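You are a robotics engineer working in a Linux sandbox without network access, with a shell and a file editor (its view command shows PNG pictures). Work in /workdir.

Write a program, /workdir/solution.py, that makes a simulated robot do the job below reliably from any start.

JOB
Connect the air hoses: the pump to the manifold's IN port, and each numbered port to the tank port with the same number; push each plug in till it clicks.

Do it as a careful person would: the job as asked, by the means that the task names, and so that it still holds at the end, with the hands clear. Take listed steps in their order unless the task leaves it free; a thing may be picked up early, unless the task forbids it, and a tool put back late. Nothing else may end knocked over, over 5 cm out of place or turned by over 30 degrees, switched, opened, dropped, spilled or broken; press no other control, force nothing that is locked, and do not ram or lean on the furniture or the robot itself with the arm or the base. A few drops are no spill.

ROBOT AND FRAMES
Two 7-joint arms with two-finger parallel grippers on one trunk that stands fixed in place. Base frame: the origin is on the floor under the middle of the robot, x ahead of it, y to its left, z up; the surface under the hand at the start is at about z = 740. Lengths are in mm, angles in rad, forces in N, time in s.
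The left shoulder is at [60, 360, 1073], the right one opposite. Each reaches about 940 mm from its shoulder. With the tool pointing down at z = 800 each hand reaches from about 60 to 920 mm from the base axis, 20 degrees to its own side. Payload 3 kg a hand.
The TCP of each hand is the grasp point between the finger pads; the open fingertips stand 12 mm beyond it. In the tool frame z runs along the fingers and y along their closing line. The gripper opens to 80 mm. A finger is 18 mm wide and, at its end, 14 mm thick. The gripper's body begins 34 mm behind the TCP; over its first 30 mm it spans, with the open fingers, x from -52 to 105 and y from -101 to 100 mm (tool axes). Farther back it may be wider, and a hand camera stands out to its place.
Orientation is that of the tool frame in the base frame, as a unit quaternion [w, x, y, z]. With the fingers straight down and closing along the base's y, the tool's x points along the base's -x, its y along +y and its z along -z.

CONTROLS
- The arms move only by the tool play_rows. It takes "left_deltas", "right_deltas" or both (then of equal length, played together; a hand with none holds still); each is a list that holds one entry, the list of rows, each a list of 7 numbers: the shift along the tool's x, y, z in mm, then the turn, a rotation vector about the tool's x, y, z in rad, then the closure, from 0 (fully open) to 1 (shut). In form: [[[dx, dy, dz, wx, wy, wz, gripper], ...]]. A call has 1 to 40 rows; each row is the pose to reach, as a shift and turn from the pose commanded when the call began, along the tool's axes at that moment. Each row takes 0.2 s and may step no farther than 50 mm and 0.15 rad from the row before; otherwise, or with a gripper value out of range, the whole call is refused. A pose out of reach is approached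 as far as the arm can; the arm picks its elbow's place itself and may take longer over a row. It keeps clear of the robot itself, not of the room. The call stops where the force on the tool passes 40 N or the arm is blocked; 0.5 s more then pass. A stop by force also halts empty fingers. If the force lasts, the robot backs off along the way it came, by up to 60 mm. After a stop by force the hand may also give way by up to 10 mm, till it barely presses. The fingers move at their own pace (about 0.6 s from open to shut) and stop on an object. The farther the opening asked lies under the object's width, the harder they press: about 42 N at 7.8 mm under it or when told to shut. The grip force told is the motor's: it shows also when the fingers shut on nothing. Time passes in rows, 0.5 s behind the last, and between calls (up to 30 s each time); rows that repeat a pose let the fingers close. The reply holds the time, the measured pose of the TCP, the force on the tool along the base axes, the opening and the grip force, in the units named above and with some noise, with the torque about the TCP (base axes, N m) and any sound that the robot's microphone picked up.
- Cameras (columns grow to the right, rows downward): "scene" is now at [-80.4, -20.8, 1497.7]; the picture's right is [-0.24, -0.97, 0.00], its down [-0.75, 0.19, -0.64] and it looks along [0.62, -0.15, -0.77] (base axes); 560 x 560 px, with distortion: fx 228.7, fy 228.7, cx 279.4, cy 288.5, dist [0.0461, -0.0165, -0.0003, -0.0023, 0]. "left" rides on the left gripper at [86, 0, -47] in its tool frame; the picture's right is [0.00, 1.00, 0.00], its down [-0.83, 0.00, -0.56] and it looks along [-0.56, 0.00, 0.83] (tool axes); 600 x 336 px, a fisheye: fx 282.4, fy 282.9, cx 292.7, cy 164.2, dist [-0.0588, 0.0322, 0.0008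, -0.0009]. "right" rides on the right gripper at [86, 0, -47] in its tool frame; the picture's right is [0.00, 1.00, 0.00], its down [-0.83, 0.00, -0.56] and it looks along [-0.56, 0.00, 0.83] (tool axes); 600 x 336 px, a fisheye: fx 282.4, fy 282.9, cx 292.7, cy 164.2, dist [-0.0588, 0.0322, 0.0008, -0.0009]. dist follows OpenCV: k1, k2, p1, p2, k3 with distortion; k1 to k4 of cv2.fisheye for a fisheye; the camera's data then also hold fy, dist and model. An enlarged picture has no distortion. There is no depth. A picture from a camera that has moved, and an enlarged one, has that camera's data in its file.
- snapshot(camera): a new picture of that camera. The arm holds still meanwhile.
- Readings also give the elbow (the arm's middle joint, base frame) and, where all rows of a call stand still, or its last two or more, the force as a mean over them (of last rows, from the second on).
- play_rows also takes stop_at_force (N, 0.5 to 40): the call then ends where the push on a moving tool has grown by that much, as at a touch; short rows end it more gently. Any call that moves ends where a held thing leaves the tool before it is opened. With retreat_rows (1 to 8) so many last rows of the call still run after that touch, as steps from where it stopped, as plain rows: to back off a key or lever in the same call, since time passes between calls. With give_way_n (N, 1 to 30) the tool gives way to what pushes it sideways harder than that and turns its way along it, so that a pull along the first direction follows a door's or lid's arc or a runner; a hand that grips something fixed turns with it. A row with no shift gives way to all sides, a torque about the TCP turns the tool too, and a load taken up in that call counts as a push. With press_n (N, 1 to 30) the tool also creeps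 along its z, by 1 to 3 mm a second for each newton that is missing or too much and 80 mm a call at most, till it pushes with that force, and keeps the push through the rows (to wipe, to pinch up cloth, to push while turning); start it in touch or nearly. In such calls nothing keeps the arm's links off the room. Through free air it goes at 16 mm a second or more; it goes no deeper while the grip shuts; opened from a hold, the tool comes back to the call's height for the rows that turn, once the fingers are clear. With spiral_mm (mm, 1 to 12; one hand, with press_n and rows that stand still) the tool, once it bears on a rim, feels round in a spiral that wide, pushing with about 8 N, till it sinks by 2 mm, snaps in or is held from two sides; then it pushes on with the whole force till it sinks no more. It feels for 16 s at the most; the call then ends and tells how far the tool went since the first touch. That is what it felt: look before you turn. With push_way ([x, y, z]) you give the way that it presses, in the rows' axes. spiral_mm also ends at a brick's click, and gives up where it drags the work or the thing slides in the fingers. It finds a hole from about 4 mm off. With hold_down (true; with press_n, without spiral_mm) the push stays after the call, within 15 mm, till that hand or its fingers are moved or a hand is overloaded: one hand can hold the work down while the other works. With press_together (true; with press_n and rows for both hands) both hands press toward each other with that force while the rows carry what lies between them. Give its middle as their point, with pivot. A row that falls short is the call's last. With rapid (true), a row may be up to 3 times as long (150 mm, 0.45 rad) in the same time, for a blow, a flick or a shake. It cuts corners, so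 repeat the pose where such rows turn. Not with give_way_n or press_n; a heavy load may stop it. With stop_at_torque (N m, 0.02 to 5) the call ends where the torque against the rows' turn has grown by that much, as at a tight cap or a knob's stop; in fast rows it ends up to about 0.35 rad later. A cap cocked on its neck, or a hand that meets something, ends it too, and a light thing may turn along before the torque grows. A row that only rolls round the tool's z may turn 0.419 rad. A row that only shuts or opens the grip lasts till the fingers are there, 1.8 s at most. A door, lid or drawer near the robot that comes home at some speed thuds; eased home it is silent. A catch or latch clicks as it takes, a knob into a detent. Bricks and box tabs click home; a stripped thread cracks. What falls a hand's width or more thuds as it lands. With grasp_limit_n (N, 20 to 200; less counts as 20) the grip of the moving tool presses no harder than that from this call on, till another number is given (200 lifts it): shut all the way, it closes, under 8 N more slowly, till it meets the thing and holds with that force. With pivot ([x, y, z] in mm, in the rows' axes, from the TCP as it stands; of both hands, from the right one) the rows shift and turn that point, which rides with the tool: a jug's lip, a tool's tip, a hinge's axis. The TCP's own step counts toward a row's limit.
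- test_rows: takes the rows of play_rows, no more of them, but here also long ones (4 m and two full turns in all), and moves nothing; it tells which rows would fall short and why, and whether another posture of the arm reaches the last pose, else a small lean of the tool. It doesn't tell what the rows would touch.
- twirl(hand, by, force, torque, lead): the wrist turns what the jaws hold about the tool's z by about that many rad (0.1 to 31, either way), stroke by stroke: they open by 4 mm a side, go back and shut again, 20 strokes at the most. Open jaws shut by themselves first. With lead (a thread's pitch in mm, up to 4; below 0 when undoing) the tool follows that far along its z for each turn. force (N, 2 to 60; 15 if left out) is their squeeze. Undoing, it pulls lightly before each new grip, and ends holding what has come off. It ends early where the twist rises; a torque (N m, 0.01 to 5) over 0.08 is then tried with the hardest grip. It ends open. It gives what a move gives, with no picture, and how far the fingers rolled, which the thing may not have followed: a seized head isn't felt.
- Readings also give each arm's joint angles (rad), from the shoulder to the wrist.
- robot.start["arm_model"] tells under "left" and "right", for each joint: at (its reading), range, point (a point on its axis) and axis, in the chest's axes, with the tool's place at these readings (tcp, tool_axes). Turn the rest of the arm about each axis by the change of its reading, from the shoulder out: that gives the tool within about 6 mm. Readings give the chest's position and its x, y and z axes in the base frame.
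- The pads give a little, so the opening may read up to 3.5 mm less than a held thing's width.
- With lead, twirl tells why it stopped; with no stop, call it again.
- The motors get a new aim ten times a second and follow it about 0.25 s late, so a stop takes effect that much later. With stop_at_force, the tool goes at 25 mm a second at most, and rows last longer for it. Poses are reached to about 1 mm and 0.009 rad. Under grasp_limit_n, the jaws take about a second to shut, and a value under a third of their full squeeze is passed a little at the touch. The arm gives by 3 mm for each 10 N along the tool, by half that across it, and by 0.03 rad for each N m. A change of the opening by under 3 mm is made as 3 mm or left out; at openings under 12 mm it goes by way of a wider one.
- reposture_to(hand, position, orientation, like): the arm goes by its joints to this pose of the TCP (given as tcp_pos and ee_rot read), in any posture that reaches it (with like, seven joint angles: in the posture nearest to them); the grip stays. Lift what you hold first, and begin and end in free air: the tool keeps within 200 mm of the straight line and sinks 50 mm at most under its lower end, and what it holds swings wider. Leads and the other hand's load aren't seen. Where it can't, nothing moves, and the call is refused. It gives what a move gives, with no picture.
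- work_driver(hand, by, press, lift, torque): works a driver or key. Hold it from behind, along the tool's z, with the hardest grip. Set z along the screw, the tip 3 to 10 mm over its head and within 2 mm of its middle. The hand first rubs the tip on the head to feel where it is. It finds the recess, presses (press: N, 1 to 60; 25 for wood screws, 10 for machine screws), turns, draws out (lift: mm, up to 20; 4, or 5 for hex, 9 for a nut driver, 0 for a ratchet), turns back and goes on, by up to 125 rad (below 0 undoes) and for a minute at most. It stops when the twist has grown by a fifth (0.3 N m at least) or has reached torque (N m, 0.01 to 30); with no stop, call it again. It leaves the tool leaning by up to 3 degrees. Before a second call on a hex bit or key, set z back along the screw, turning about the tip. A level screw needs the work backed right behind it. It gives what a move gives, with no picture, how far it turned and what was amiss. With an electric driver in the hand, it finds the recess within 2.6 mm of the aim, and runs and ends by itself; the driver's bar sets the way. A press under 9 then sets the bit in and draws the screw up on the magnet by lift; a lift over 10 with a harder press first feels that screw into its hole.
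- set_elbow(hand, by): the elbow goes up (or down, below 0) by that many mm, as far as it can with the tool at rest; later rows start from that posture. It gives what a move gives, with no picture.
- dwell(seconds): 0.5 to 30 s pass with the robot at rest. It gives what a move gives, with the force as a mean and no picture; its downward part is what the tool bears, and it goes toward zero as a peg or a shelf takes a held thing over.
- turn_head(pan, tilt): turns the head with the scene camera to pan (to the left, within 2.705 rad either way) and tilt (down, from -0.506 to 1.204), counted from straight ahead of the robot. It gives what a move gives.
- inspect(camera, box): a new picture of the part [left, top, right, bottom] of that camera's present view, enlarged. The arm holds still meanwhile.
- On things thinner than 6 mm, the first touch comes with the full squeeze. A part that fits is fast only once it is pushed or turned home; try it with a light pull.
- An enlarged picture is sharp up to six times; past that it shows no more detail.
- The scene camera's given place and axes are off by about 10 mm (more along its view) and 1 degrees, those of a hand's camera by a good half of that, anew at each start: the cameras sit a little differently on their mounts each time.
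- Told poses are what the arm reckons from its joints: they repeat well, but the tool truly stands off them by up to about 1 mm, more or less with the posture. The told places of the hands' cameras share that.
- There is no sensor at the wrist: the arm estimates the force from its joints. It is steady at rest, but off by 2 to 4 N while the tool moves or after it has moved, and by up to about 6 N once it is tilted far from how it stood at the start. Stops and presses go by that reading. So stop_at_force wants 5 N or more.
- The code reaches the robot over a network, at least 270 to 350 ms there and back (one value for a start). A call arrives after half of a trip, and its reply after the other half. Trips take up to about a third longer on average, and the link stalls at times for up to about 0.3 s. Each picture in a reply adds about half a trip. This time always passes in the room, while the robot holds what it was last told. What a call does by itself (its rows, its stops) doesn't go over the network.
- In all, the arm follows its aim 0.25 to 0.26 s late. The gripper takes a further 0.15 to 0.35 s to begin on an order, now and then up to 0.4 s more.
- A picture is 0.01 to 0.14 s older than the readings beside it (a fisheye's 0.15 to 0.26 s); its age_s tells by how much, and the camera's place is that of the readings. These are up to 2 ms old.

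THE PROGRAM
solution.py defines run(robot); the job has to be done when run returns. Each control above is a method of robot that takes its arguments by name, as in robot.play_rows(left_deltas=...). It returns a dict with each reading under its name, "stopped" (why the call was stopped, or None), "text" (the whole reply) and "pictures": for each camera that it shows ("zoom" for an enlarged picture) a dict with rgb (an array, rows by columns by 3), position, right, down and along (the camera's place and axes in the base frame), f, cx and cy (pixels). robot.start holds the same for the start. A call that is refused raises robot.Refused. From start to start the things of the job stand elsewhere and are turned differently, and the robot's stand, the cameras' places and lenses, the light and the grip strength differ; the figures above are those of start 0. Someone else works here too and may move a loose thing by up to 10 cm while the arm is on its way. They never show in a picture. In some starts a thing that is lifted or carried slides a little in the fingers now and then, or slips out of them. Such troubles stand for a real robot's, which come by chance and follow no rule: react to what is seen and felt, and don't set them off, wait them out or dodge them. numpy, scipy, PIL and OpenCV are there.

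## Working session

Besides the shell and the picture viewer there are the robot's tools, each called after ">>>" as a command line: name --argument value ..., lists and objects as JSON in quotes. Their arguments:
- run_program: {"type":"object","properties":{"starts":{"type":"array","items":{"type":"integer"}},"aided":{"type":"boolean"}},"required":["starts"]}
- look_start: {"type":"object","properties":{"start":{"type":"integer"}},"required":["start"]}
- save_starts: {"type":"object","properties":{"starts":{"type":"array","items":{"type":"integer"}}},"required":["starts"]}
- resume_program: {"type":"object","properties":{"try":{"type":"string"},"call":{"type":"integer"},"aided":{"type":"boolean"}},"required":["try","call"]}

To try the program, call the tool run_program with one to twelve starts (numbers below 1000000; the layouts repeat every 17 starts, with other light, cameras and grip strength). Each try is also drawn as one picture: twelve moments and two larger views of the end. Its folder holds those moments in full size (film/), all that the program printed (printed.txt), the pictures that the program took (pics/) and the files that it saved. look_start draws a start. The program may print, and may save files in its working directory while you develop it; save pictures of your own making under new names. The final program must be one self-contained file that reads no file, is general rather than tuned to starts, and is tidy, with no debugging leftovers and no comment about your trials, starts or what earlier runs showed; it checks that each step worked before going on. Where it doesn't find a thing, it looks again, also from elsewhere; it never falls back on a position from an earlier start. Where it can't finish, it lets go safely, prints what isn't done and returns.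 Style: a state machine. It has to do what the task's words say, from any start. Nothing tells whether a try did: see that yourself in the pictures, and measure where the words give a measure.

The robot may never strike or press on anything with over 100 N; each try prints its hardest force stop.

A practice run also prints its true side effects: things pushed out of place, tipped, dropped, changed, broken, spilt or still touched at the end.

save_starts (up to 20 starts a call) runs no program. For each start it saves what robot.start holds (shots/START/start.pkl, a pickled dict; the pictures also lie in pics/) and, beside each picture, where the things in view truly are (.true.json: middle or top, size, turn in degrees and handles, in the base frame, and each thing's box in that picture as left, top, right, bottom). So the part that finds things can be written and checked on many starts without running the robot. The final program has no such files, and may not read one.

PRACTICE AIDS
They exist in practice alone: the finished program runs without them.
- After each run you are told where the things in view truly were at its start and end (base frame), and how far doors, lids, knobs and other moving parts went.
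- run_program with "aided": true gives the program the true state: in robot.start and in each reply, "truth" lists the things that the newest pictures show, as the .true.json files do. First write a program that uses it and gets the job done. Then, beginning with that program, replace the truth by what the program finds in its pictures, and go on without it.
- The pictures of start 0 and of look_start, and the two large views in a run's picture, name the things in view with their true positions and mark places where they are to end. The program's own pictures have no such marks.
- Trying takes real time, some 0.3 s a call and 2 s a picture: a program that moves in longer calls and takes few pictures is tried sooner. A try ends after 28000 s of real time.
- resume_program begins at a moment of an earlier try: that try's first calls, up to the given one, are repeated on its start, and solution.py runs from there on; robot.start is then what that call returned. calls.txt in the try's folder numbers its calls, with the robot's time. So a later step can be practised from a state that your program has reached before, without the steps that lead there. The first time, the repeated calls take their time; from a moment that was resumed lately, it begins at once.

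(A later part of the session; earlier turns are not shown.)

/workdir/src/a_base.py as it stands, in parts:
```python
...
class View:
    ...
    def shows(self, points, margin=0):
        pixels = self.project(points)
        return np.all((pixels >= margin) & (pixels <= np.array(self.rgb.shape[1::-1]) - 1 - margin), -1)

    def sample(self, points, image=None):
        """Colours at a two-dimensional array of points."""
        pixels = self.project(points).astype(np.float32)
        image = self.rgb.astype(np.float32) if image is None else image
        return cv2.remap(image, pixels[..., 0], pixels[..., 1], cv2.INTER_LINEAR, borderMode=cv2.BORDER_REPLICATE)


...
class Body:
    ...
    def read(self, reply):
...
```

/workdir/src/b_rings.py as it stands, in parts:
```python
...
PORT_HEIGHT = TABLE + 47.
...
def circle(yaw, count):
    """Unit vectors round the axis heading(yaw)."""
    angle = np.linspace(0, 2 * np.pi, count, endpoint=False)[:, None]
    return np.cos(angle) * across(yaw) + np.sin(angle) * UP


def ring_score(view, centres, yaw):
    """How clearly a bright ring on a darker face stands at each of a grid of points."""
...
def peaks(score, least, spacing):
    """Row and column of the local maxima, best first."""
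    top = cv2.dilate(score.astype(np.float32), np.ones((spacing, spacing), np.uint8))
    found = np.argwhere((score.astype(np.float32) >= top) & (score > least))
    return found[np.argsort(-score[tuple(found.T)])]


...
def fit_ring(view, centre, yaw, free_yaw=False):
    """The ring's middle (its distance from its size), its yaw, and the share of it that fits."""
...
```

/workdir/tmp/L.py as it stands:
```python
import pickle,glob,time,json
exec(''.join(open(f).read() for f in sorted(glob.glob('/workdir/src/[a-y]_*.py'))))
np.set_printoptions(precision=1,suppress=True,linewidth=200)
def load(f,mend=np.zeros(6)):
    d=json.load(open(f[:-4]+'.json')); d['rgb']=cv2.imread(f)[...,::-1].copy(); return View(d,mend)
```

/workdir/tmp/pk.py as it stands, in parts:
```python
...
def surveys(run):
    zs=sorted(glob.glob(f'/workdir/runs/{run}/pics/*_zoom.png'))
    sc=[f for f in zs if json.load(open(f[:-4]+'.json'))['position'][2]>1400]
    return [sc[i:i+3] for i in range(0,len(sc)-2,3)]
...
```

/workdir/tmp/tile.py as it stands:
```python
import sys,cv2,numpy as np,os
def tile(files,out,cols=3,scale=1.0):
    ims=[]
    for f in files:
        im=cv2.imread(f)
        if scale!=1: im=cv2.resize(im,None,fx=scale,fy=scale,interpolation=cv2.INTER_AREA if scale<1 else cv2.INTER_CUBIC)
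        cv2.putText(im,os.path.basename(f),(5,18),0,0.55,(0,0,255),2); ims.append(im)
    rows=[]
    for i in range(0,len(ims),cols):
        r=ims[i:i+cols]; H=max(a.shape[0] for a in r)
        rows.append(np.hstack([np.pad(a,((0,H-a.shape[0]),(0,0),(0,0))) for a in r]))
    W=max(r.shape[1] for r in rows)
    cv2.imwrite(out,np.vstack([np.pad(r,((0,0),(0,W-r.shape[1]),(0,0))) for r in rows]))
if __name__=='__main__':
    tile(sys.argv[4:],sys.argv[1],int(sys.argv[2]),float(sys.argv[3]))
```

```bash
cd /workdir && cat > tmp/shares.py <<'E'
exec(open('/workdir/tmp/pk.py').read())
def allrings(views,low,high,yaw=0.):
    x, y = np.meshgrid(np.arange(low[0], high[0], 1.5), np.arange(low[1], high[1], 1.5))
    grid = np.stack([x, y, np.full_like(x, PORT_HEIGHT)], -1); out=[]
    for view in views:
        sc=ring_score(view, grid, yaw)
        for i, j in peaks(sc, 0.2, 15)[:12]:
            centre, turn, share = fit_ring(view, grid[i, j], yaw, free_yaw=True)
            if view.shows(centre,14):
                ways=circle(turn,24)[None]
                b=lambda r: view.sample(centre+r*ways).max(2)
                out.append((round(share,2),round(float(sc[i,j]),2),round(float(np.percentile(b(5.2),85)/np.median(b(8.9))),2),int(centre[1])))
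    return out
for run in sys.argv[1:]:
    S=surveys(run)
    for k in (1,len(S)-1):
        r=allrings([load(f) for f in S[k]],(620,-750),(900,280)); print(run,k,[ (float(a),b,c) for a,b,c,d in sorted(r,reverse=True)])
E
python3 tmp/shares.py 035_start3 035_start10 036_start31 037_start22 037_start26 036_start18 | cut -c1-420
```

```text
035_start3 1 [(1.0, 0.98, 0.21), (1.0, 0.89, 0.24), (1.0, 0.82, 0.26), (1.0, 0.7, 0.3), (1.0, 0.69, 0.31), (1.0, 0.65, 0.36), (1.0, 0.62, 0.35), (1.0, 0.59, 0.36), (1.0, 0.56, 0.39), (1.0, 0.54, 0.4), (1.0, 0.53, 0.5), (1.0, 0.52, 0.5)]
035_start3 18 []
035_start10 1 [(1.0, 1.01, 0.23), (1.0, 1.01, 0.21), (1.0, 1.0, 0.21), (1.0, 0.95, 0.21), (1.0, 0.86, 0.25), (1.0, 0.77, 0.25), (1.0, 0.75, 0.27), (1.0, 0.71, 0.31), (1.0, 0.63, 0.35), (1.0, 0.63, 0.31), (1.0, 0.59, 0.41), (1.0, 0.58, 0.34), (1.0, 0.54, 0.5), (1.0, 0.54, 0.49)]
035_start10 16 []
036_start31 1 [(1.0, 1.25, 0.16), (1.0, 1.0, 0.19), (1.0, 0.98, 0.21), (1.0, 0.78, 0.24), (1.0, 0.77, 0.26), (1.0, 0.68, 0.3), (1.0, 0.68, 0.29), (1.0, 0.67, 0.28), (1.0, 0.62, 0.32), (1.0, 0.6, 0.47), (1.0, 0.6, 0.45), (1.0, 0.48, 0.38), (0.98, 0.84, 0.25)]
036_start31 21 []
037_start22 1 [(1.0, 1.02, 0.18), (1.0, 0.95, 0.17), (1.0, 0.78, 0.21), (1.0, 0.67, 0.25), (1.0, 0.65, 0.23), (1.0, 0.61, 0.28), (1.0, 0.6, 0.29), (1.0, 0.57, 0.32), (1.0, 0.56, 0.27), (1.0, 0.55, 0.3), (1.0, 0.54, 0.5), (1.0, 0.53, 0.49)]
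037_start22 24 [(1.0, 1.0, 0.17), (1.0, 0.64, 0.26), (1.0, 0.53, 0.5), (1.0, 0.53, 0.49)]
037_start26 1 [(1.0, 1.08, 0.18), (1.0, 0.96, 0.2), (1.0, 0.91, 0.21), (1.0, 0.83, 0.25), (1.0, 0.76, 0.27), (1.0, 0.73, 0.26), (1.0, 0.67, 0.31), (1.0, 0.63, 0.33), (1.0, 0.59, 0.34), (1.0, 0.55, 0.38), (1.0, 0.54, 0.49), (1.0, 0.54, 0.33), (1.0, 0.53, 0.49)]
037_start26 24 [(1.0, 0.97, 0.2), (1.0, 0.67, 0.32), (1.0, 0.54, 0.5), (1.0, 0.53, 0.5)]
036_start18 1 [(1.0, 1.05, 0.2), (1.0, 1.05, 0.2), (1.0, 0.94, 0.2), (1.0, 0.85, 0.24), (1.0, 0.82, 0.23), (1.0, 0.78, 0.29), (1.0, 0.73, 0.27), (1.0, 0.69, 0.31), (1.0, 0.64, 0.29), (1.0, 0.6, 0.33), (1.0, 0.56, 0.53), (1.0, 0.55, 0.51)]
036_start18 14 [(1.0, 1.13, 0.2), (1.0, 0.99, 0.21), (1.0, 0.98, 0.18), (1.0, 0.82, 0.24), (1.0, 0.82, 0.24), (1.0, 0.74, 0.28), (1.0, 0.72, 0.27), (1.0, 0.7, 0.32), (1.0, 0.65, 0.29), (1.0, 0.55, 0.53), (1.0, 0.54, 0.52)]
```

```bash
cd /workdir && ls && wc -l src/*.py && cat mk.sh && cat tmp/mkx.sh && cat src/a_base.py
```

```text
mk.sh
pics
runs
shots
solution.py
src
start0
tmp
  242 src/a_base.py
   89 src/b_rings.py
  197 src/c_plugs.py
  203 src/d_room.py
  566 src/e_job.py
   65 src/z_debug.py
 1362 total
#!/bin/bash
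cd /workdir; if [ "$1" = final ]; then cat src/[a-y]_*.py > solution.py; else cat src/[a-z]_*.py > solution.py; fi; python3 -m pyflakes solution.py 2>/dev/null; python3 -c "import ast;ast.parse(open('solution.py').read())"
cd /workdir; (cat src/[a-z]_*.py; echo "$2"; cat tmp/$1.py) > solution.py
"""Connects an air pump, a manifold and two twin tanks with push-fit hoses."""
from itertools import islice

import cv2
import numpy as np
from scipy.ndimage import median_filter
from scipy.optimize import least_squares, linear_sum_assignment
from scipy.spatial.transform import Rotation

HANDS = ('left', 'right')
UP = np.array([0., 0., 1.])
TABLE = 740.
FINGERS_DOWN = np.diag([-1., 1., -1.])


class Trouble(Exception):
    """A step did not work; the state machine looks again and tries anew."""


# ---------------------------------------------------------------- geometry

def heading(yaw):
    return np.array([np.cos(yaw), np.sin(yaw), 0.])


def across(yaw):
    return np.array([-np.sin(yaw), np.cos(yaw), 0.])


def wrap(angle):
    return (angle + np.pi) % (2 * np.pi) - np.pi


def norm(v):
    return np.linalg.norm(v, axis=-1)


def pose(point, yaw=0., tilt=0., roll=0., gap=80.):
    """A hand's state: x, y, z, yaw, tilt (fingers forward), roll (left side up), gap."""
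    return np.array([*point, yaw, tilt, roll, gap], float)


def changed(state, by=(0, 0, 0), **values):
    state = state.copy()
    state[:3] += by
    for name, value in values.items():
        state[('x', 'y', 'z', 'yaw', 'tilt', 'roll', 'gap').index(name)] = value
    return state


def axes(state):
    return Rotation.from_euler('ZXY', [state[3], state[5], -state[4]]).as_matrix() @ FINGERS_DOWN


def state_of(point, tool, gap=80.):
    yaw, roll, back = Rotation.from_matrix(tool @ FINGERS_DOWN).as_euler('ZXY')
    return pose(point, yaw, -back, roll, gap)


def fill_in(last, goals, step, turn):
    """States of one or two hands through the goals, none farther than `step` and `turn` from the last."""
    states = []
    for goal in goals:
        move = goal - last
        count = int(max(norm(move[:, :3]).max() / step, norm(move[:, 3:6]).max() / turn)) + 1
        for i in range(1, count + 1):
            states.append(last + move * i / count)
            states[-1][:, 6] = goal[:, 6]
        last = goal
    return np.array(states)


# ---------------------------------------------------------------- pictures

class View:
    """A picture and its camera; `mend` (shift, turn) corrects the camera's mounting."""

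    def __init__(self, data, mend=np.zeros(6)):
        self.data = data
        self.told_axes = np.array([data['right'], data['down'], data['along']], float).T
        self.told_place = np.array(data['position'], float)
        self.place = self.told_place + self.told_axes @ mend[:3]
        self.axes = self.told_axes @ Rotation.from_rotvec(mend[3:]).as_matrix()
        self.focal = np.array([data['f'], data.get('fy', data['f'])])
        self.middle = np.array([data['cx'], data['cy']])
        self.rgb = data['rgb']

    def project(self, points):
        local = (np.asarray(points, float) - self.place) @ self.axes
        flat = local[..., :2] / np.maximum(local[..., 2:], 1e-3)
        r = norm(flat)[..., None] + 1e-9
        k = self.data.get('dist')
        if self.data.get('model') == 'fisheye':
            t = np.arctan(r)
            flat = flat * t * (1 + k[0] * t**2 + k[1] * t**4 + k[2] * t**6 + k[3] * t**8) / r
        elif k is not None:
            flat = flat * (1 + k[0] * r**2 + k[1] * r**4)
        return flat * self.focal + self.middle

    def ray(self, pixels):
        """Lines of sight of an enlarged (undistorted) picture."""
        flat = (np.asarray(pixels, float) - self.middle) / self.focal
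        rays = np.concatenate([flat, np.ones_like(flat[..., :1])], -1) @ self.axes.T
        return rays / norm(rays)[..., None]

    def hit(self, pixels, point, normal=UP):
        rays = self.ray(pixels)
        return self.place + rays * ((point - self.place) @ normal / (rays @ normal))[..., None]

    def shows(self, points, margin=0):
        pixels = self.project(points)
        return np.all((pixels >= margin) & (pixels <= np.array(self.rgb.shape[1::-1]) - 1 - margin), -1)

    def sample(self, points, image=None):
        """Colours at a two-dimensional array of points."""
        pixels = self.project(points).astype(np.float32)
        image = self.rgb.astype(np.float32) if image is None else image
        return cv2.remap(image, pixels[..., 0], pixels[..., 1], cv2.INTER_LINEAR, borderMode=cv2.BORDER_REPLICATE)


# ---------------------------------------------------------------- the robot

class Arm:
    """An arm's kinematics."""

    def __init__(self, start, hand):
        model, chest, turn = start['arm_model'][hand], start['chest position'], np.array(start['chest axes'])
        self.zero, self.limits = np.array(model['at']), np.array(model['range']).T
        self.points, self.axes = chest + model['point'] @ turn, model['axis'] @ turn
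        self.frame = chest + (model['tcp'] + np.r_[np.zeros((1, 3)), model['tool_axes']]) @ turn

    def state(self, joints):
        """The hand's state at these joint angles."""
        frame = self.frame
        for point, axis, angle in list(zip(self.points, self.axes, joints - self.zero))[::-1]:
            frame = point + Rotation.from_rotvec(axis * angle).apply(frame - point)
        return state_of(frame[0], (frame[1:] - frame[0]).T)

    def posture(self, state, like):
        """Joint angles near `like` that reach the state with the forearm unrolled, and by how much they miss it."""
        def misfit(joints):
            reached = self.state(joints)
            turn = Rotation.from_matrix(axes(state).T @ axes(reached)).as_rotvec()
            return np.r_[reached[:3] - state[:3], 200 * turn, 3 * joints[4], 0.3 * (joints - like)]

        low, high = self.limits[0] + 0.08, self.limits[1] - 0.08
        fit = least_squares(misfit, np.clip(like, low, high), bounds=(low, high), max_nfev=40)
        return fit.x, norm(fit.fun[:6])


class Body:
    """Moves the hands through lists of states and takes enlarged pictures."""

    def __init__(self, robot):
        self.robot, self.heard = robot, ''
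        self.aim = {hand: pose((0, 0, 0)) for hand in HANDS}
        self.read(robot.start)
        self.aim = {hand: self.now[hand].copy() for hand in HANDS}
        self.arms = {hand: Arm(robot.start, hand) for hand in HANDS}
        self.lens = dict(robot.start['pictures'])
        self.mend = {camera: np.zeros(6) for camera in self.lens}
        self.mount = {}
        for hand in HANDS:
            view, tool = View(self.lens[hand]), axes(self.now[hand])
            self.mount[hand] = tool.T @ (view.place - self.now[hand][:3]), tool.T @ view.axes

    def read(self, reply):
        self.now, self.force, self.joints = {}, {}, {}
        for hand in HANDS:
            tool = Rotation.from_quat(np.roll(reply[hand + '_ee_rot'], -1)).as_matrix()
            now = state_of(reply[hand + '_tcp_pos'], tool, reply[hand + '_finger_gap'])
            self.now[hand] = changed(now, yaw=self.aim[hand][3] + wrap(now[3] - self.aim[hand][3]))
            self.force[hand] = np.array(reply[hand + '_wrist_force'])
            self.joints[hand] = np.array(reply[hand + '_joint angles'])
        self.reply = reply

    def steps(self, paths, step, turn):
        return fill_in(np.array([self.aim[hand] for hand in paths]), np.stack(list(paths.values()), 1), step, turn)

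    def rows(self, hand, states):
        tool = axes(self.aim[hand])
        return [[*(tool.T @ (s[:3] - self.aim[hand][:3])).tolist(),
                 *Rotation.from_matrix(tool.T @ axes(s)).as_rotvec().tolist(),
                 float(np.clip(1 - s[6] / 80, 0, 1))] for s in states]

    def play(self, paths, step=48., turn=0.13, **options):
        """Runs {hand: [state, ...]}; returns why it stopped, or None."""
        states = self.steps(paths, step, turn)
        while len(states):
            start = np.array([self.aim[hand] for hand in paths])
            within = norm(states[:40, :, 3:6] - start[:, 3:6]).max(1) < 2.4
            count = len(within) if within.all() else int(np.argmin(within))
            part, states = states[:count], states[count:]
            rows = {hand + '_deltas': [self.rows(hand, part[:, i])] for i, hand in enumerate(paths)}
            reply = self.robot.play_rows(**rows, **options)
            self.aim.update(zip(paths, part[-1].copy()))
            self.read(reply)
            self.heard += ' '.join(line for line in reply['text'].splitlines() if line.startswith('heard'))
            if reply['stopped']:
                for i, hand in enumerate(paths):
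                    self.aim[hand] = self.aim_after_stop(hand, start[i], part[-1, i], reply['stopped'])
                return reply['stopped']
        return None

    def aim_after_stop(self, hand, start, goal, why):
        now = self.now[hand]
        way = goal[:3] - start[:3]
        if "row's line" in why and norm(way) > 0 and np.allclose(start[3:6], goal[3:6]):
            return changed(start, way * ((now[:3] - start[:3]) @ way) / (way @ way), gap=goal[6])
        return changed(now, gap=goal[6])

    def arrived(self, hand):
        miss = self.now[hand] - self.aim[hand]
        return norm(miss[:3]) < 6 and norm(miss[3:6]) < 0.06

    def reposture(self, hand, state, joints):
        orientation = np.roll(Rotation.from_matrix(axes(state)).as_quat(), 1)
        reply = self.robot.reposture_to(hand=hand, position=state[:3].tolist(), orientation=orientation.tolist(),
                                        like=list(joints))
        self.aim[hand] = changed(state, gap=self.aim[hand][6])
        self.read(reply)
        if reply['stopped']:
            self.aim[hand] = self.now[hand].copy()

    def camera(self, name):
        """The camera as it stands now, with its whole field of view."""
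        data = self.lens[name]
        if name in HANDS:
            tool, (place, turn) = axes(self.now[name]), self.mount[name]
            right, down, along = (tool @ turn).T
            data = dict(data, position=self.now[name][:3] + tool @ place, right=right, down=down, along=along)
        return View(data, self.mend[name])

    def look(self, name, points):
        """An enlarged picture that takes in the given points."""
        whole = self.camera(name)
        pixels = whole.project(np.reshape(points, (-1, 3)))
        size = np.array(whole.rgb.shape[1::-1])
        half = np.clip(np.ptp(pixels, axis=0).max() / 2, size.max() / 12, size.min() / 2)
        middle = np.clip((pixels.min(0) + pixels.max(0)) / 2, half, size - half)
        box = [int(round(v)) for v in (*(middle - half), *(middle + half))]
        return View(self.robot.inspect(camera=name, box=box)['pictures']['zoom'], self.mend[name])
```

```bash
cd /workdir && cat src/e_job.py
```

```text
# ---------------------------------------------------------------- the job

REST = {'left': pose((450, 400, 1050), gap=26), 'right': pose((650, -200, 1050), gap=26)}
REST_JOINTS = {'left': (-0.09, -0.45, 0, 2.59, 0, 1, -0.09), 'right': (0.26, 0.21, 0, 1.85, 0, 1.08, 0.26)}
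# The hand holds a plug level with its fingers tilted forward, so that it stays clear of the devices.
GRIP_TILT, GRIP_SPOT, GRIP_GAP, WIDE_GAP = 0.58, -10.5, 26., 60.
FINGER_DROP = 15.3
HELD_NOSE = axes(pose((0, 0, 0), 0, GRIP_TILT)).T @ (NOSE - GRIP_SPOT, 0, BARREL - FINGER_DROP)
SEATED = NOSE - SHOULDER
TWIST = 0.11
PUSH_JOINTS = (0, 0.7, 0, 2.1, 0, 0, 0)
MOST_TROUBLES, MOST_STEPS = 25, 250


def cube(centre, half):
    return centre + half * np.concatenate([np.eye(3), -np.eye(3)])


class Job:
    """A state machine: each state is a method that returns the next one."""

    def __init__(self, robot):
        self.robot, self.body = robot, Body(robot)
        self.room, self.links = None, []
        self.loose, self.hoses, self.mate, self.top = [], [], None, None
        self.plug = self.port = self.entered = self.grip = self.nose = self.tilt = self.depth = self.lag = self.aside = None
        self.troubles = self.spreads = self.misses = 0
        self.tried_holds = []

    def run(self):
        state = self.find_devices
        for _ in range(MOST_STEPS):
            try:
                state = state()
            except (Trouble, self.robot.Refused) as trouble:
                print(f'{state.__name__}: {trouble}')
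                self.troubles += 1
                state = self.recover
            if state is None:
                return
            if self.troubles > MOST_TROUBLES:
                break
        self.give_up()

    # ------------------------------------------------------------ moving and looking

    def move(self, paths, **options):
        why = self.body.play(paths, **options)
        if why:
            raise Trouble(why)

    def travel(self, goals, **options):
        """Takes the hands to their goals by ways that are clear."""
        body = self.body
        self.move({hand: self.room.route(body.aim[hand], goal) for hand, goal in goals.items()}, **options)
        for hand, goal in goals.items():
            if not body.arrived(hand):
                raised = changed(goal, z=max(goal[2], TRAVEL_HEIGHT + 60))
                self.move({hand: [changed(body.now[hand], z=raised[2], gap=goal[6])]})
                body.reposture(hand, raised, body.arms[hand].posture(raised, body.joints[hand])[0])
                self.move({hand: [goal]}, **options)
            if not body.arrived(hand):
                body.aim[hand] = changed(body.now[hand], gap=goal[6])
                raise Trouble(f'the {hand} hand fell short of its goal')

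    def reaches(self, hand, goal):
        """Whether the hand has room at this goal and the arm gets there."""
        if self.room.clearance(goal) < 4:
            return False
        states = self.body.steps({hand: self.room.route(self.body.aim[hand], goal)}, 200, 0.6)[:, 0]
        return 'fall short' not in self.robot.test_rows(**{hand + '_deltas': [self.body.rows(hand, states)]})['text']

    def settle(self, goal):
        """Brings the right hand's measured place close to the goal, and to rest."""
        for _ in range(3):
            miss = goal[:3] - self.body.now['right'][:3]
            self.move({'right': [changed(self.body.aim['right'], 0.8 * miss)] * 2})
            if norm(goal[:3] - self.body.now['right'][:3]) < 0.35:
                break

    def park(self):
        """Takes the hands and the elbows out of the scene camera's view."""
        goals = {hand: REST[hand] for hand in HANDS if norm(self.body.aim[hand][:6] - REST[hand][:6]) > 0.01}
        if goals and self.room:
            self.travel(goals)
        elif goals:
            self.move({hand: [goal] for hand, goal in goals.items()})
        for hand in HANDS:
            if abs(self.body.joints[hand] - REST_JOINTS[hand]).max() > 0.35:
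                self.body.reposture(hand, REST[hand], REST_JOINTS[hand])

    def scene_views(self, low, high):
        """Three enlarged pictures that cover this part of the table."""
        xs = np.clip([low[0], high[0]], 280, None)
        edges = np.linspace(low[1], high[1], 4)
        return [self.body.look('scene', [(x, y, TABLE + 10) for x in xs for y in (a, b)])
                for a, b in zip(edges, edges[1:])]

    def viewpoint(self, target, yaw, tilt, roll, distance):
        """The right hand's state with its camera on the target; it keeps farther off where it has no room."""
        place, turn = self.body.mount['right']
        state = pose((0, 0, 0), yaw, tilt, roll, GRIP_GAP)
        for distance in distance + np.arange(0, 200, 20):
            state[:3] = target - axes(state) @ (place + turn[:, 2] * distance)
            if self.room.clearance(state) > 18 and state[2] > TABLE + 50:
                break
        return state

    def look_from(self, target, yaw, tilt, roll, distance, size):
        state = self.viewpoint(target, yaw, tilt, roll, distance)
        self.travel({'right': state})
        self.move({'right': [state]})
        return self.body.look('right', cube(target, size))

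    # ------------------------------------------------------------ finding the devices

    def find_devices(self):
        self.park()
        self.robot.turn_head(pan=0.12 * (0, 1, -1)[self.troubles % 3], tilt=0.85)
        self.body.lens['scene'] = self.robot.snapshot(camera='scene')['pictures']['scene']
        self.body.mend = {camera: np.zeros(6) for camera in self.body.mend}
        wider = 100 * min(self.troubles, 2)
        low, high = (480 - wider, -700 - wider), (1000 + wider, 280 + wider)
        devices, links = recognise(find_rings(self.scene_views(low, high), low, high, 0.))
        self.room = Room(devices)
        self.calibrate_hand_camera(devices[0])
        self.calibrate_scene_camera(devices)
        self.room, self.links = Room(devices), links
        return self.survey

    def calibrate_hand_camera(self, manifold):
        """Looks at the manifold's rings from several sides; solves for the camera's mounting and their place."""
        def misfit(x):
            errors = [sight_error(view, x[:6], x[6:9] + port.offset * across(x[9]), sight * x[10], 0.3)
                      for view, port, sight in sightings]
            return np.r_[np.ravel(errors), x[:3] / 30, x[3:6] * 20, [x[8] - PORT_HEIGHT] * 20]

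        view, window = self.look_from(manifold.centre, manifold.yaw, 0, 0, 290, 170), (90, 190, 0)
        row = even_row(find_rings([view], manifold.centre - window, manifold.centre + window, manifold.yaw))
        manifold.settle([(port, ring.spot) for port, ring in zip(manifold.ports, row)], manifold.yaw)
        sightings = []
        for turn, tilt, roll, distance in ((0, 0.58, 0, 190), (0, 0, 0, 240), (0.7, 0.3, 0, 250),
                                           (0, 0.45, 0.6, 220), (0, 0.45, -0.6, 220), (-0.7, 0.3, 0, 250)):
            view = self.look_from(manifold.centre - 15 * heading(manifold.yaw), manifold.yaw + turn, tilt, roll, distance, 120)
            rings = rings_on_face(view, manifold.centre, manifold.yaw, 115, 25)
            pairs = [(port, ring) for port in manifold.ports for ring in rings if norm(ring - port.point) < 20]
            if pairs:
                sightings += [(view, port, (ring - view.place) @ view.axes) for port, ring in pairs]
                fit = least_squares(misfit, np.r_[np.zeros(6), manifold.centre, manifold.yaw, 1], loss='soft_l1', f_scale=0.3)
                self.body.mend['right'], manifold.centre, manifold.yaw = fit.x[:6], np.r_[fit.x[6:8], PORT_HEIGHT], fit.x[9]
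        if len(sightings) < 20 or np.std(fit.fun) > 1:
            raise Trouble('the views of the manifold disagree')
        return fit

    def calibrate_scene_camera(self, devices):
        """Mends the scene camera's mounting so that it sees the manifold where the hand found it."""
        def misfit(mend):
            errors = [sight_error(port.ring.view, mend, port.point, port.ring.sight, 0.02) for port in devices[0].ports]
            return np.r_[np.ravel(errors) / 0.3, mend[:3] / (10, 10, 25), mend[3:] / 0.017]

        fit = least_squares(misfit, np.zeros(6), x_scale=[1, 1, 1, 0.001, 0.001, 0.001])
        if norm(fit.fun) > 10:
            raise Trouble('the cameras disagree on the manifold\'s place')
        self.body.mend['scene'] = fit.x
        for device in devices[1:]:
            for port in device.ports:
                view = View(port.ring.view.data, fit.x)
                port.ring = Ring(view, view.place + view.axes @ port.ring.sight, port.ring.yaw)
            device.settle([(port, port.ring.spot) for port in device.ports], device.ports[0].ring.yaw)

    # ------------------------------------------------------------ taking stock

    def survey(self):
        """Looks at the whole work and picks the next step."""
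        room = self.room
        self.park()
        corners = room.point([[-110], [470]], [room.span[0] - 110, room.span[1] + 70], TABLE).reshape(-1, 3)
        low, high = corners.min(0), corners.max(0)
        views = self.scene_views(low, high)
        if not room.mat_edge:
            room.find_mat(views[1])
        rings = find_rings(views, (high[0] - 250, low[1]), high, room.yaw)
        empty = []
        for device in room.devices:
            for port, ring in device.find_again(rings):
                port.clicked = False
                empty.append(port)
                rings.remove(ring)
        undone = [link for link in self.links if not all(port.clicked for port in link)]
        if not undone:
            print('all five hoses are connected, and each plug has clicked')
            return None
        if self.misses % 2:
            sides = np.linspace(room.span[0] + 120, room.span[1] - 100, 3)
            views = [self.look_from(room.point(220, side, TABLE), room.yaw, -0.3, 0, 420, 260) for side in sides]
        begun = [link for link in undone if any(port.clicked for port in link)]
        link = (begun or undone)[0]
        anchor = next((port for port in link if port.clicked), None)
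        expected = 2 * len(undone) - len(begun)
        self.top = TopView(views, low, high, room.ground)
        self.sort_hoses(anchor, expected)
        self.port = next(port for port in link if not port.clicked)
        if self.port is self.entered and self.port not in empty and len(self.loose) < expected:
            return self.take_at_port
        self.plug = self.mate if anchor else self.hoses[0][0] if self.hoses else None
        if self.plug is None:
            self.misses += 1
            raise Trouble('the next plug is not in sight')
        self.misses = 0
        return self.spread if self.crowded() else self.pick

    def sort_hoses(self, anchor, expected):
        """Pairs the loose plugs into hoses, rearmost first, and finds the one whose other end is in `anchor`."""
        room, top = self.room, self.top
        tails = {port: port.along(TAIL - SHOULDER) for device in room.devices for port in device.ports if port.clicked}
        shadows = {port: top.shadows(tail) for port, tail in tails.items()}
        plugs = top.plugs(lambda spot: room.front(np.r_[spot, 0]) > 0
                          and all(norm(spot - shadow[:, :2]).min() > 15 for shadow in shadows.values()))
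        self.loose = plugs = plugs[:expected]
        ends = [plug.tail for plug in plugs] + ([shadows[anchor][top.best_view(tails[anchor])]] if anchor else [])
        score = np.zeros((len(ends), len(ends)))
        for i, plug in enumerate(plugs):
            plug.course, j = top.trace(plug.tail, plug.yaw + np.pi, ends)
            if j not in (None, i):
                score[i, j] += 1 if abs(4 * len(plug.course) - HOSE_LENGTH) < 60 else 0.3
        for hose in self.hoses:
            moved = np.array([[norm(plug.centre - old.centre) for plug in plugs] for old in hose])
            if plugs and moved.min(1).max() < 15:
                score[tuple(moved.argmin(1))] += 1.5
        score += score.T
        free, pairs = set(range(len(ends))), []
        for i, j in sorted(np.argwhere(score >= 1).tolist(), key=lambda pair: -score[tuple(pair)]):
            if i != j and {i, j} <= free:
                free -= {i, j}
                pairs.append((min(i, j), max(i, j)))
        if len(free) == 2 and len(plugs) == expected:
            pairs.append(sorted(free))
        for i, j in pairs:
            if j < len(plugs):
                plugs[i].far_end, plugs[j].far_end = ends[j], ends[i]
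            else:
                plugs[i].far_end = tails[anchor]
        self.mate = next((plugs[i] for i, j in pairs if j == len(plugs)), None)
        self.hoses = [sorted((plugs[i], plugs[j]), key=lambda plug: room.side(plug.centre))
                      for i, j in pairs if j < len(plugs)]
        self.hoses.sort(key=lambda hose: room.front(hose[0].centre + hose[1].centre - room.origin))

    # ------------------------------------------------------------ making room

    def crowded(self):
        """The frontmost hose that has yet to be drawn out to its lane, with that lane."""
        if any(port.clicked for link in self.links for port in link) or self.spreads > 8:
            return None
        lanes = self.room.mat_edge + np.array([-88, -28, 50, 105, 160])
        for hose, lane in list(zip(self.hoses, lanes))[::-1]:
            if min(self.room.front(plug.centre) for plug in hose) < lane - 22:
                return hose, lane
        return None

    def top_grip(self, hand, point, yaw):
        """A grip from straight above across something that runs along `yaw`, or None where there is no room."""
        yaws = self.room.yaw + wrap(yaw + np.array([0, np.pi]) - self.room.yaw)
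        for yaw in sorted(yaws, key=lambda yaw: -np.sin(yaw) * (point[1] - 90 if hand == 'left' else 1)):
            grip = pose(point, yaw, gap=GRIP_GAP)
            if self.reaches(hand, grip):
                return grip
        return None

    def spread(self):
        """Lays a hose in its lane, or rakes it forward where the hands have no room to take it."""
        room = self.room
        hose, lane = self.crowded()
        self.spreads += 1
        plugs = dict(zip(('right', 'left'), hose))
        grips = {hand: self.top_grip(hand, plug.handle, plug.yaw) for hand, plug in plugs.items()}
        if any(grip is None for grip in grips.values()):
            self.rake({hand: plug.course[min(20, len(plug.course) - 1)] for hand, plug in plugs.items()}, lane)
            return self.survey
        goals, shift = {}, (room.span[0] + 45 - room.side(grips['right'])) * (lane > room.mat_edge)
        for hand, plug in plugs.items():
            turn = wrap(room.yaw + (np.pi / 2 if hand == 'left' else -np.pi / 2) - plug.yaw)
            goals[hand] = pose(room.point(lane, room.side(grips[hand]) + shift, 0), grips[hand][3] + turn)
        self.carry(grips, goals)
        return self.survey
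< truncated lines 287-291 >
...in grips.items()})
        self.move({hand: [grip] for hand, grip in grips.items()}, step=5, stop_at_force=15)
        self.move({hand: [changed(grip, gap=shut)] for hand, grip in grips.items()})
        paths = {}
        for hand, grip in grips.items():
            self.check_hold(hand, width)
            height = grip[2] + self.room.ground(goals[hand]) - self.room.ground(grip) + 1.5
            down = changed(goals[hand], z=height, gap=shut)
            paths[hand] = self.room.route(changed(grip, gap=shut), changed(down, 8 * UP)) + self.letting_go(down)
        self.move(paths, step=30)

    @staticmethod
    def letting_go(down):
        """States that lay a thing down and open so wide that it cannot stay wedged between the fingers."""
        return [down, changed(down, gap=GRIP_GAP), changed(down, 14 * UP, gap=GRIP_GAP), changed(down, 14 * UP, gap=WIDE_GAP),
                changed(down, 60 * UP, gap=WIDE_GAP)]

    def rake(self, spots, lane):
        """Sets open fingers behind a hose that lies close to the devices, and draws it forward."""
        room, starts, paths = self.room, {}, {}
        for hand, spot in spots.items():
            spot = np.r_[spot[:2], 0]
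            start = pose(room.point(room.front(spot) - 17, room.side(spot), TABLE + 21.5), room.yaw, 0.48, gap=80)
            while room.clearance(start) < 3 and room.front(start) < room.front(spot) - 6:
                start = changed(start, -room.forward)
            end = changed(start, room.forward * (room.front(start) - lane + 7))
            starts[hand], paths[hand] = start, [end, changed(end, 4 * room.forward), changed(end, 4 * room.forward + 40 * UP)]
        self.travel({hand: changed(start, 15 * UP) for hand, start in starts.items()})
        self.move({hand: [start] for hand, start in starts.items()}, step=4, stop_at_force=15)
        self.move(paths, step=12)

    def fingers_fit(self, top, point, yaw, plug, width=2 * BARREL):
        """Whether the fingers come down on bare ground on both sides of a grip on this plug or its hose."""
        beside = np.arange(width / 2 + 1.5, 29)
        along, side = np.meshgrid(np.arange(-9., 10), np.r_[-beside, beside])
        spots = point[:3] + along[..., None] * heading(yaw) + side[..., None] * across(yaw)
        others = [other.centre + s * heading(other.yaw) for other in self.loose
                  if norm(other.centre - plug.centre) > 11 for s in (-14, 0, 14)]
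        return np.sum(top.at(spots) > 0.5) < 12 and all(norm((spots - other)[..., :2]).min() > BARREL for other in others)

    def bare_spot(self, plug):
        """A way for the plug to lie in which it can be picked up, with its hose neither taut nor much bent."""
        room, layer = self.room, self.top.elbow_room(plug, self.loose)
        front, side, yaw = (values.ravel() for values in np.meshgrid(
            np.arange(70., 430, 10), np.arange(room.span[0], room.span[1], 15), room.yaw + np.linspace(-2.2, 2.2, 17)))
        spots, ways = room.point(front, side, TABLE), np.stack([np.cos(yaw), np.sin(yaw), 0 * yaw], -1)
        spare = np.min([self.top.at(spots + along * ways, layer) - needed
                        for along, needed in ((15, 12), (-10, 34), (-55, 10), (-85, 20), (-115, 20))]
                       + [abs(front - room.mat_edge) - 28], 0)
        reach = (spots - 60 * ways - plug.far_end) * (1, 1, 0)
        bend = np.arccos(np.clip(np.sum(reach * ways, 1) / norm(reach), -1, 1))
        shift = norm(spots - plug.centre)
        cost = (shift / 5 + 1000 * (shift < 40) + 10 * np.clip(12 - spare, 0, None) + 100 * bend**2
                + 20 * np.clip(norm(reach) - 0.76 * HOSE_LENGTH, 0, None) + np.clip(0.55 * HOSE_LENGTH - norm(reach), 0, None))
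        goals = (Plug(spots[k], yaw[k]) for k in np.argsort(cost)[:600])
        for goal in islice((goal for goal in goals if room.clearance(self.plug_grip(goal)) > 20), 0, 60, 4):
            if self.reaches('right', self.plug_grip(goal)):
                return goal
        raise Trouble('there is no room to lay the plug down')

    def free_plug(self):
        """Moves a plug that cannot be picked up where it lies, by its barrel or else by its hose."""
        room, plug = self.room, self.plug
        goal = self.bare_spot(plug)
        holds = [(plug.handle, plug.yaw, 0, 2 * BARREL)]
        for i in range(5, min(len(plug.course) - 2, 70), 4):
            spot, way = np.r_[plug.course[i], 0], plug.course[i - 2] - plug.course[i + 2]
            holds.append((spot + (room.ground(spot) + 13) * UP, np.arctan2(way[1], way[0]), 4 * i - TAIL, 2 * HOSE_RADIUS))
        for point, yaw, behind, width in holds:
            if any(norm(point - tried) < 8 for tried in self.tried_holds) or not self.fingers_fit(self.top, point, yaw, plug, width):
                continue
            for hand in ('right', 'left'):
                grip = self.top_grip(hand, point, yaw)
                if grip is None:
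                    continue
                down = pose(goal.centre - behind * heading(goal.yaw) + 20 * UP, grip[3] + wrap(goal.yaw - yaw), gap=GRIP_GAP)
                if self.reaches(hand, down):
                    self.tried_holds.append(point)
                    self.carry({hand: grip}, {hand: down}, width)
                    return self.survey
        self.tried_holds = []
        raise Trouble('neither the plug nor its hose can be gripped')

    def holds(self, hand, width=2 * BARREL):
        return width - 3.5 < self.body.now[hand][6] < width + 1

    def check_hold(self, hand='right', width=2 * BARREL):
        if not self.holds(hand, width):
            raise Trouble(f'the {hand} hand has lost its hold')

    # ------------------------------------------------------------ picking a plug up

    def plug_grip(self, plug):
        yaw = self.room.yaw + 1.1 + wrap(plug.yaw - self.room.yaw - 1.1)
        point = plug.centre + GRIP_SPOT * heading(yaw)
        return pose((*point[:2], self.room.ground(point) + FINGER_DROP + 1.5), yaw, GRIP_TILT, gap=GRIP_GAP)

    def look_closely(self, plug):
        """The plug as the right hand's camera sees it, and the ground round it."""
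        yaw = self.plug_grip(plug)[3]
        for tilt in (-0.3, 0, 0.25):
            if self.reaches('right', self.viewpoint(plug.centre, yaw, tilt, 0, 150)):
                break
        view = self.look_from(plug.centre, yaw, tilt, 0, 150, 60)
        top = TopView([view], plug.centre - 80, plug.centre + 80, self.room.ground)
        near = [seen for seen in top.plugs() if norm(seen.centre - plug.centre) < 15]
        if not near:
            raise Trouble('the plug is not where it was')
        return near[0], top

    def pick(self):
        room, body = self.room, self.body
        if not self.reaches('right', self.plug_grip(self.plug)):
            return self.free_plug
        plug, top = self.look_closely(self.plug)
        self.grip = grip = self.plug_grip(plug)
        if not self.fingers_fit(top, grip, grip[3], plug):
            return self.free_plug
        self.travel({'right': changed(grip, 10 * UP)})
        self.settle(changed(grip, 10 * UP))
        if not body.play({'right': [changed(body.aim['right'], -17 * UP)]}, step=1.5, stop_at_force=5):
            raise Trouble('the fingers met no ground')
        ground = body.now['right'][2] - FINGER_DROP
        if ground > room.ground(plug.centre) + 2.5:
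            self.move({'right': [changed(grip, 40 * UP)]})
            return self.free_plug
        self.move({'right': [changed(body.aim['right'], z=body.now['right'][2] - 0.3, gap=0)] * 3})
        self.check_hold()
        now = body.now['right']
        nose = np.r_[plug.centre[:2], ground + BARREL] + NOSE * heading(plug.yaw)
        self.nose, self.tilt = (nose - now[:3]) @ axes(now) * (1, 0, 1), GRIP_TILT
        self.move({'right': [changed(now, 25 * UP - 15 * heading(now[3]), gap=0)]}, step=15)
        return self.sight_port

    def measure_hold(self):
        """Sees where the plug sits between the fingers."""
        now = self.body.now['right']
        way = heading(now[3])
        guess = now[:3] + axes(now) @ self.nose + (WAIST - NOSE) * way
        waist, fit = find_barrel(self.body.look('right', cube(guess, 10)), guess, way)
        shift = waist - guess
        shift += way * (np.clip(shift @ way, -3, 3) / 2 - shift @ way)
        self.nose = self.nose + shift @ axes(now)
        return shift, fit

    def level_plug(self):
        """Sees whether the plug has tipped between the fingers, and tilts the hand to make up for it."""
        now = self.body.now['right']
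        way = heading(now[3])
        guess = now[:3] + axes(now) @ self.nose + (TAIL - NOSE) * way
        tail, pitch = find_pitch(self.body.look('right', cube(guess, 10)), guess, way)
        self.nose = (tail + (NOSE - TAIL) * (np.cos(pitch) * way + np.sin(pitch) * UP) - now[:3]) @ axes(now)
        self.tilt = GRIP_TILT - min(pitch, 0.03 if len(self.port.device.ports) == 2 else 0.17)
        self.pitch = pitch, tail - guess
        if pitch - (GRIP_TILT - self.tilt) > 0.07:
            raise Trouble('the plug has tipped in the fingers')

    # ------------------------------------------------------------ pushing it in

    def nose_at(self, point, roll=0.):
        """The hand's state with the plug's nose at this point, in line with the port."""
        state = pose(point, self.port.device.yaw, self.tilt, roll, gap=0)
        return changed(state, -axes(state) @ self.nose)

    def sight_port(self):
        """Brings the plug before the port, in a posture that twists well, and looks past it at the port."""
        port, body = self.port, self.body
        other = next(p for link in self.links if port in link for p in link if p is not port)
        self.aside = np.sign(self.room.side(other.point) - self.room.side(port.point)) * across(port.device.yaw)
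        stand = self.nose_at(port.along(-15) + 50 * self.aside + 22 * UP)
        before = changed(stand, -75 * heading(stand[3]) + 15 * UP)
        self.travel({'right': changed(before, tilt=0.1)}, step=30)
        body.reposture('right', before, body.arms['right'].posture(before, PUSH_JOINTS)[0])
        self.move({'right': [stand] * 2}, step=30)
        self.check_hold()
        view = body.look('right', cube(port.point, 25))
        rings = rings_on_face(view, port.point, port.device.yaw, 20, 20)
        if not rings:
            raise Trouble('the port is not where it was')
        port.device.centre = port.device.centre + rings[0] - port.point
        self.measure_hold()
        return self.line_up

    def line_up(self):
        """Levels the plug before the device's dark face, and sets its nose into the port."""
        port, body = self.port, self.body
        beside = port.along(-14) + 13 * self.aside
        self.move({'right': [self.nose_at(beside + 22 * UP), self.nose_at(beside - 2 * UP)]}, step=20)
        self.level_plug()
        self.move({'right': [self.nose_at(port.along(-8))]})
        self.settle(self.nose_at(port.along(-3)))
        self.lag = body.aim['right'][:3] - self.nose_at(port.along(-3))[:3]
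        self.depth, self.entered, body.heard = 6., port, ''
        self.move({'right': [self.nose_at(port.along(self.depth) + self.lag)]}, step=1.5)
        return self.push

    def take_at_port(self):
        """Takes hold again of a plug that has stayed in its port without clicking."""
        port = self.port
        self.nose, self.tilt, self.lag = HELD_NOSE, GRIP_TILT, np.zeros(3)
        grip = changed(self.nose_at(port.along(5)), gap=GRIP_GAP)
        above = changed(grip, 40 * UP - 30 * heading(grip[3]))
        self.travel({'right': changed(above, -60 * heading(grip[3]), tilt=0.1)})
        self.body.reposture('right', above, self.body.arms['right'].posture(above, PUSH_JOINTS)[0])
        self.move({'right': [changed(grip, 20 * UP), grip]}, step=5, stop_at_force=12)
        self.settle(grip)
        self.entered, self.body.heard = None, ''
        self.move({'right': [changed(self.body.aim['right'], gap=0)]})
        self.check_hold()
        self.depth = 5.
        return self.push

    def twist_to(self, depth):
        """Feeds the plug to this depth while twisting it to and fro, which takes the force out of the push."""
        start, self.depth = self.depth, depth
        self.move({'right': [self.nose_at(self.port.along(start + (depth - start) * share) + self.lag,
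                                          TWIST * np.sin(4 * np.pi * share)) for share in np.arange(1, 17) / 16]})

    def push(self):
        """Pushes the plug on till it clicks, ever more slowly, so that the device stays where it is."""
        while 'snap' not in self.body.heard:
            self.check_hold()
            if self.depth > SEATED + (11 if len(self.port.device.ports) == 1 else 17):
                raise Trouble('the plug did not click')
            self.twist_to(self.depth + np.interp(self.depth, (7, 14), (1.3, 0.45)))
        self.port.clicked = True
        return self.release

    def release(self):
        now = changed(self.body.now['right'], gap=0)
        self.nose = self.depth = None
        away = changed(now, 45 * UP - 15 * heading(now[3]), gap=GRIP_GAP)
        self.move({'right': [now, changed(now, gap=GRIP_GAP), away]}, step=20)
        return self.survey

    # ------------------------------------------------------------ when a step fails

    def put_back(self):
        """Draws the held plug away from the devices and lays it down where it was taken."""
        while self.depth is not None and self.depth > -3:
            self.twist_to(self.depth - 3)
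        now, grip = changed(self.body.now['right'], gap=0), changed(self.grip, gap=0)
        self.move({'right': [now, changed(now, -heading(now[3]) * max(0, 70 - self.room.front(now)))]}, step=4)
        self.travel({'right': changed(grip, 12 * UP)}, step=30)
        self.body.play({'right': [changed(grip, UP)]}, step=3, stop_at_force=8)

    def let_go(self):
        body = self.body
        try:
            if self.nose is not None and self.holds('right'):
                self.put_back()
        finally:
            self.nose = self.depth = None
        for hand in HANDS:
            if body.now[hand][2] < TRAVEL_HEIGHT + 100:
                body.play({hand: self.letting_go(changed(body.now[hand], gap=body.aim[hand][6]))}, step=20)

    def recover(self):
        self.let_go()
        return self.survey if self.links else self.find_devices

    def give_up(self):
        try:
            self.let_go()
            self.park()
        except (Trouble, self.robot.Refused) as trouble:
            print(f'the hands could not be parked: {trouble}')
        if not self.links:
            print('not done: the devices were not found, and no hose is connected')
        for a, b in self.links:
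            if not (a.clicked and b.clicked):
                print(f'not done: the hose between the {a.device.name} and the {b.device.name}')


def run(robot):
    Job(robot).run()
```

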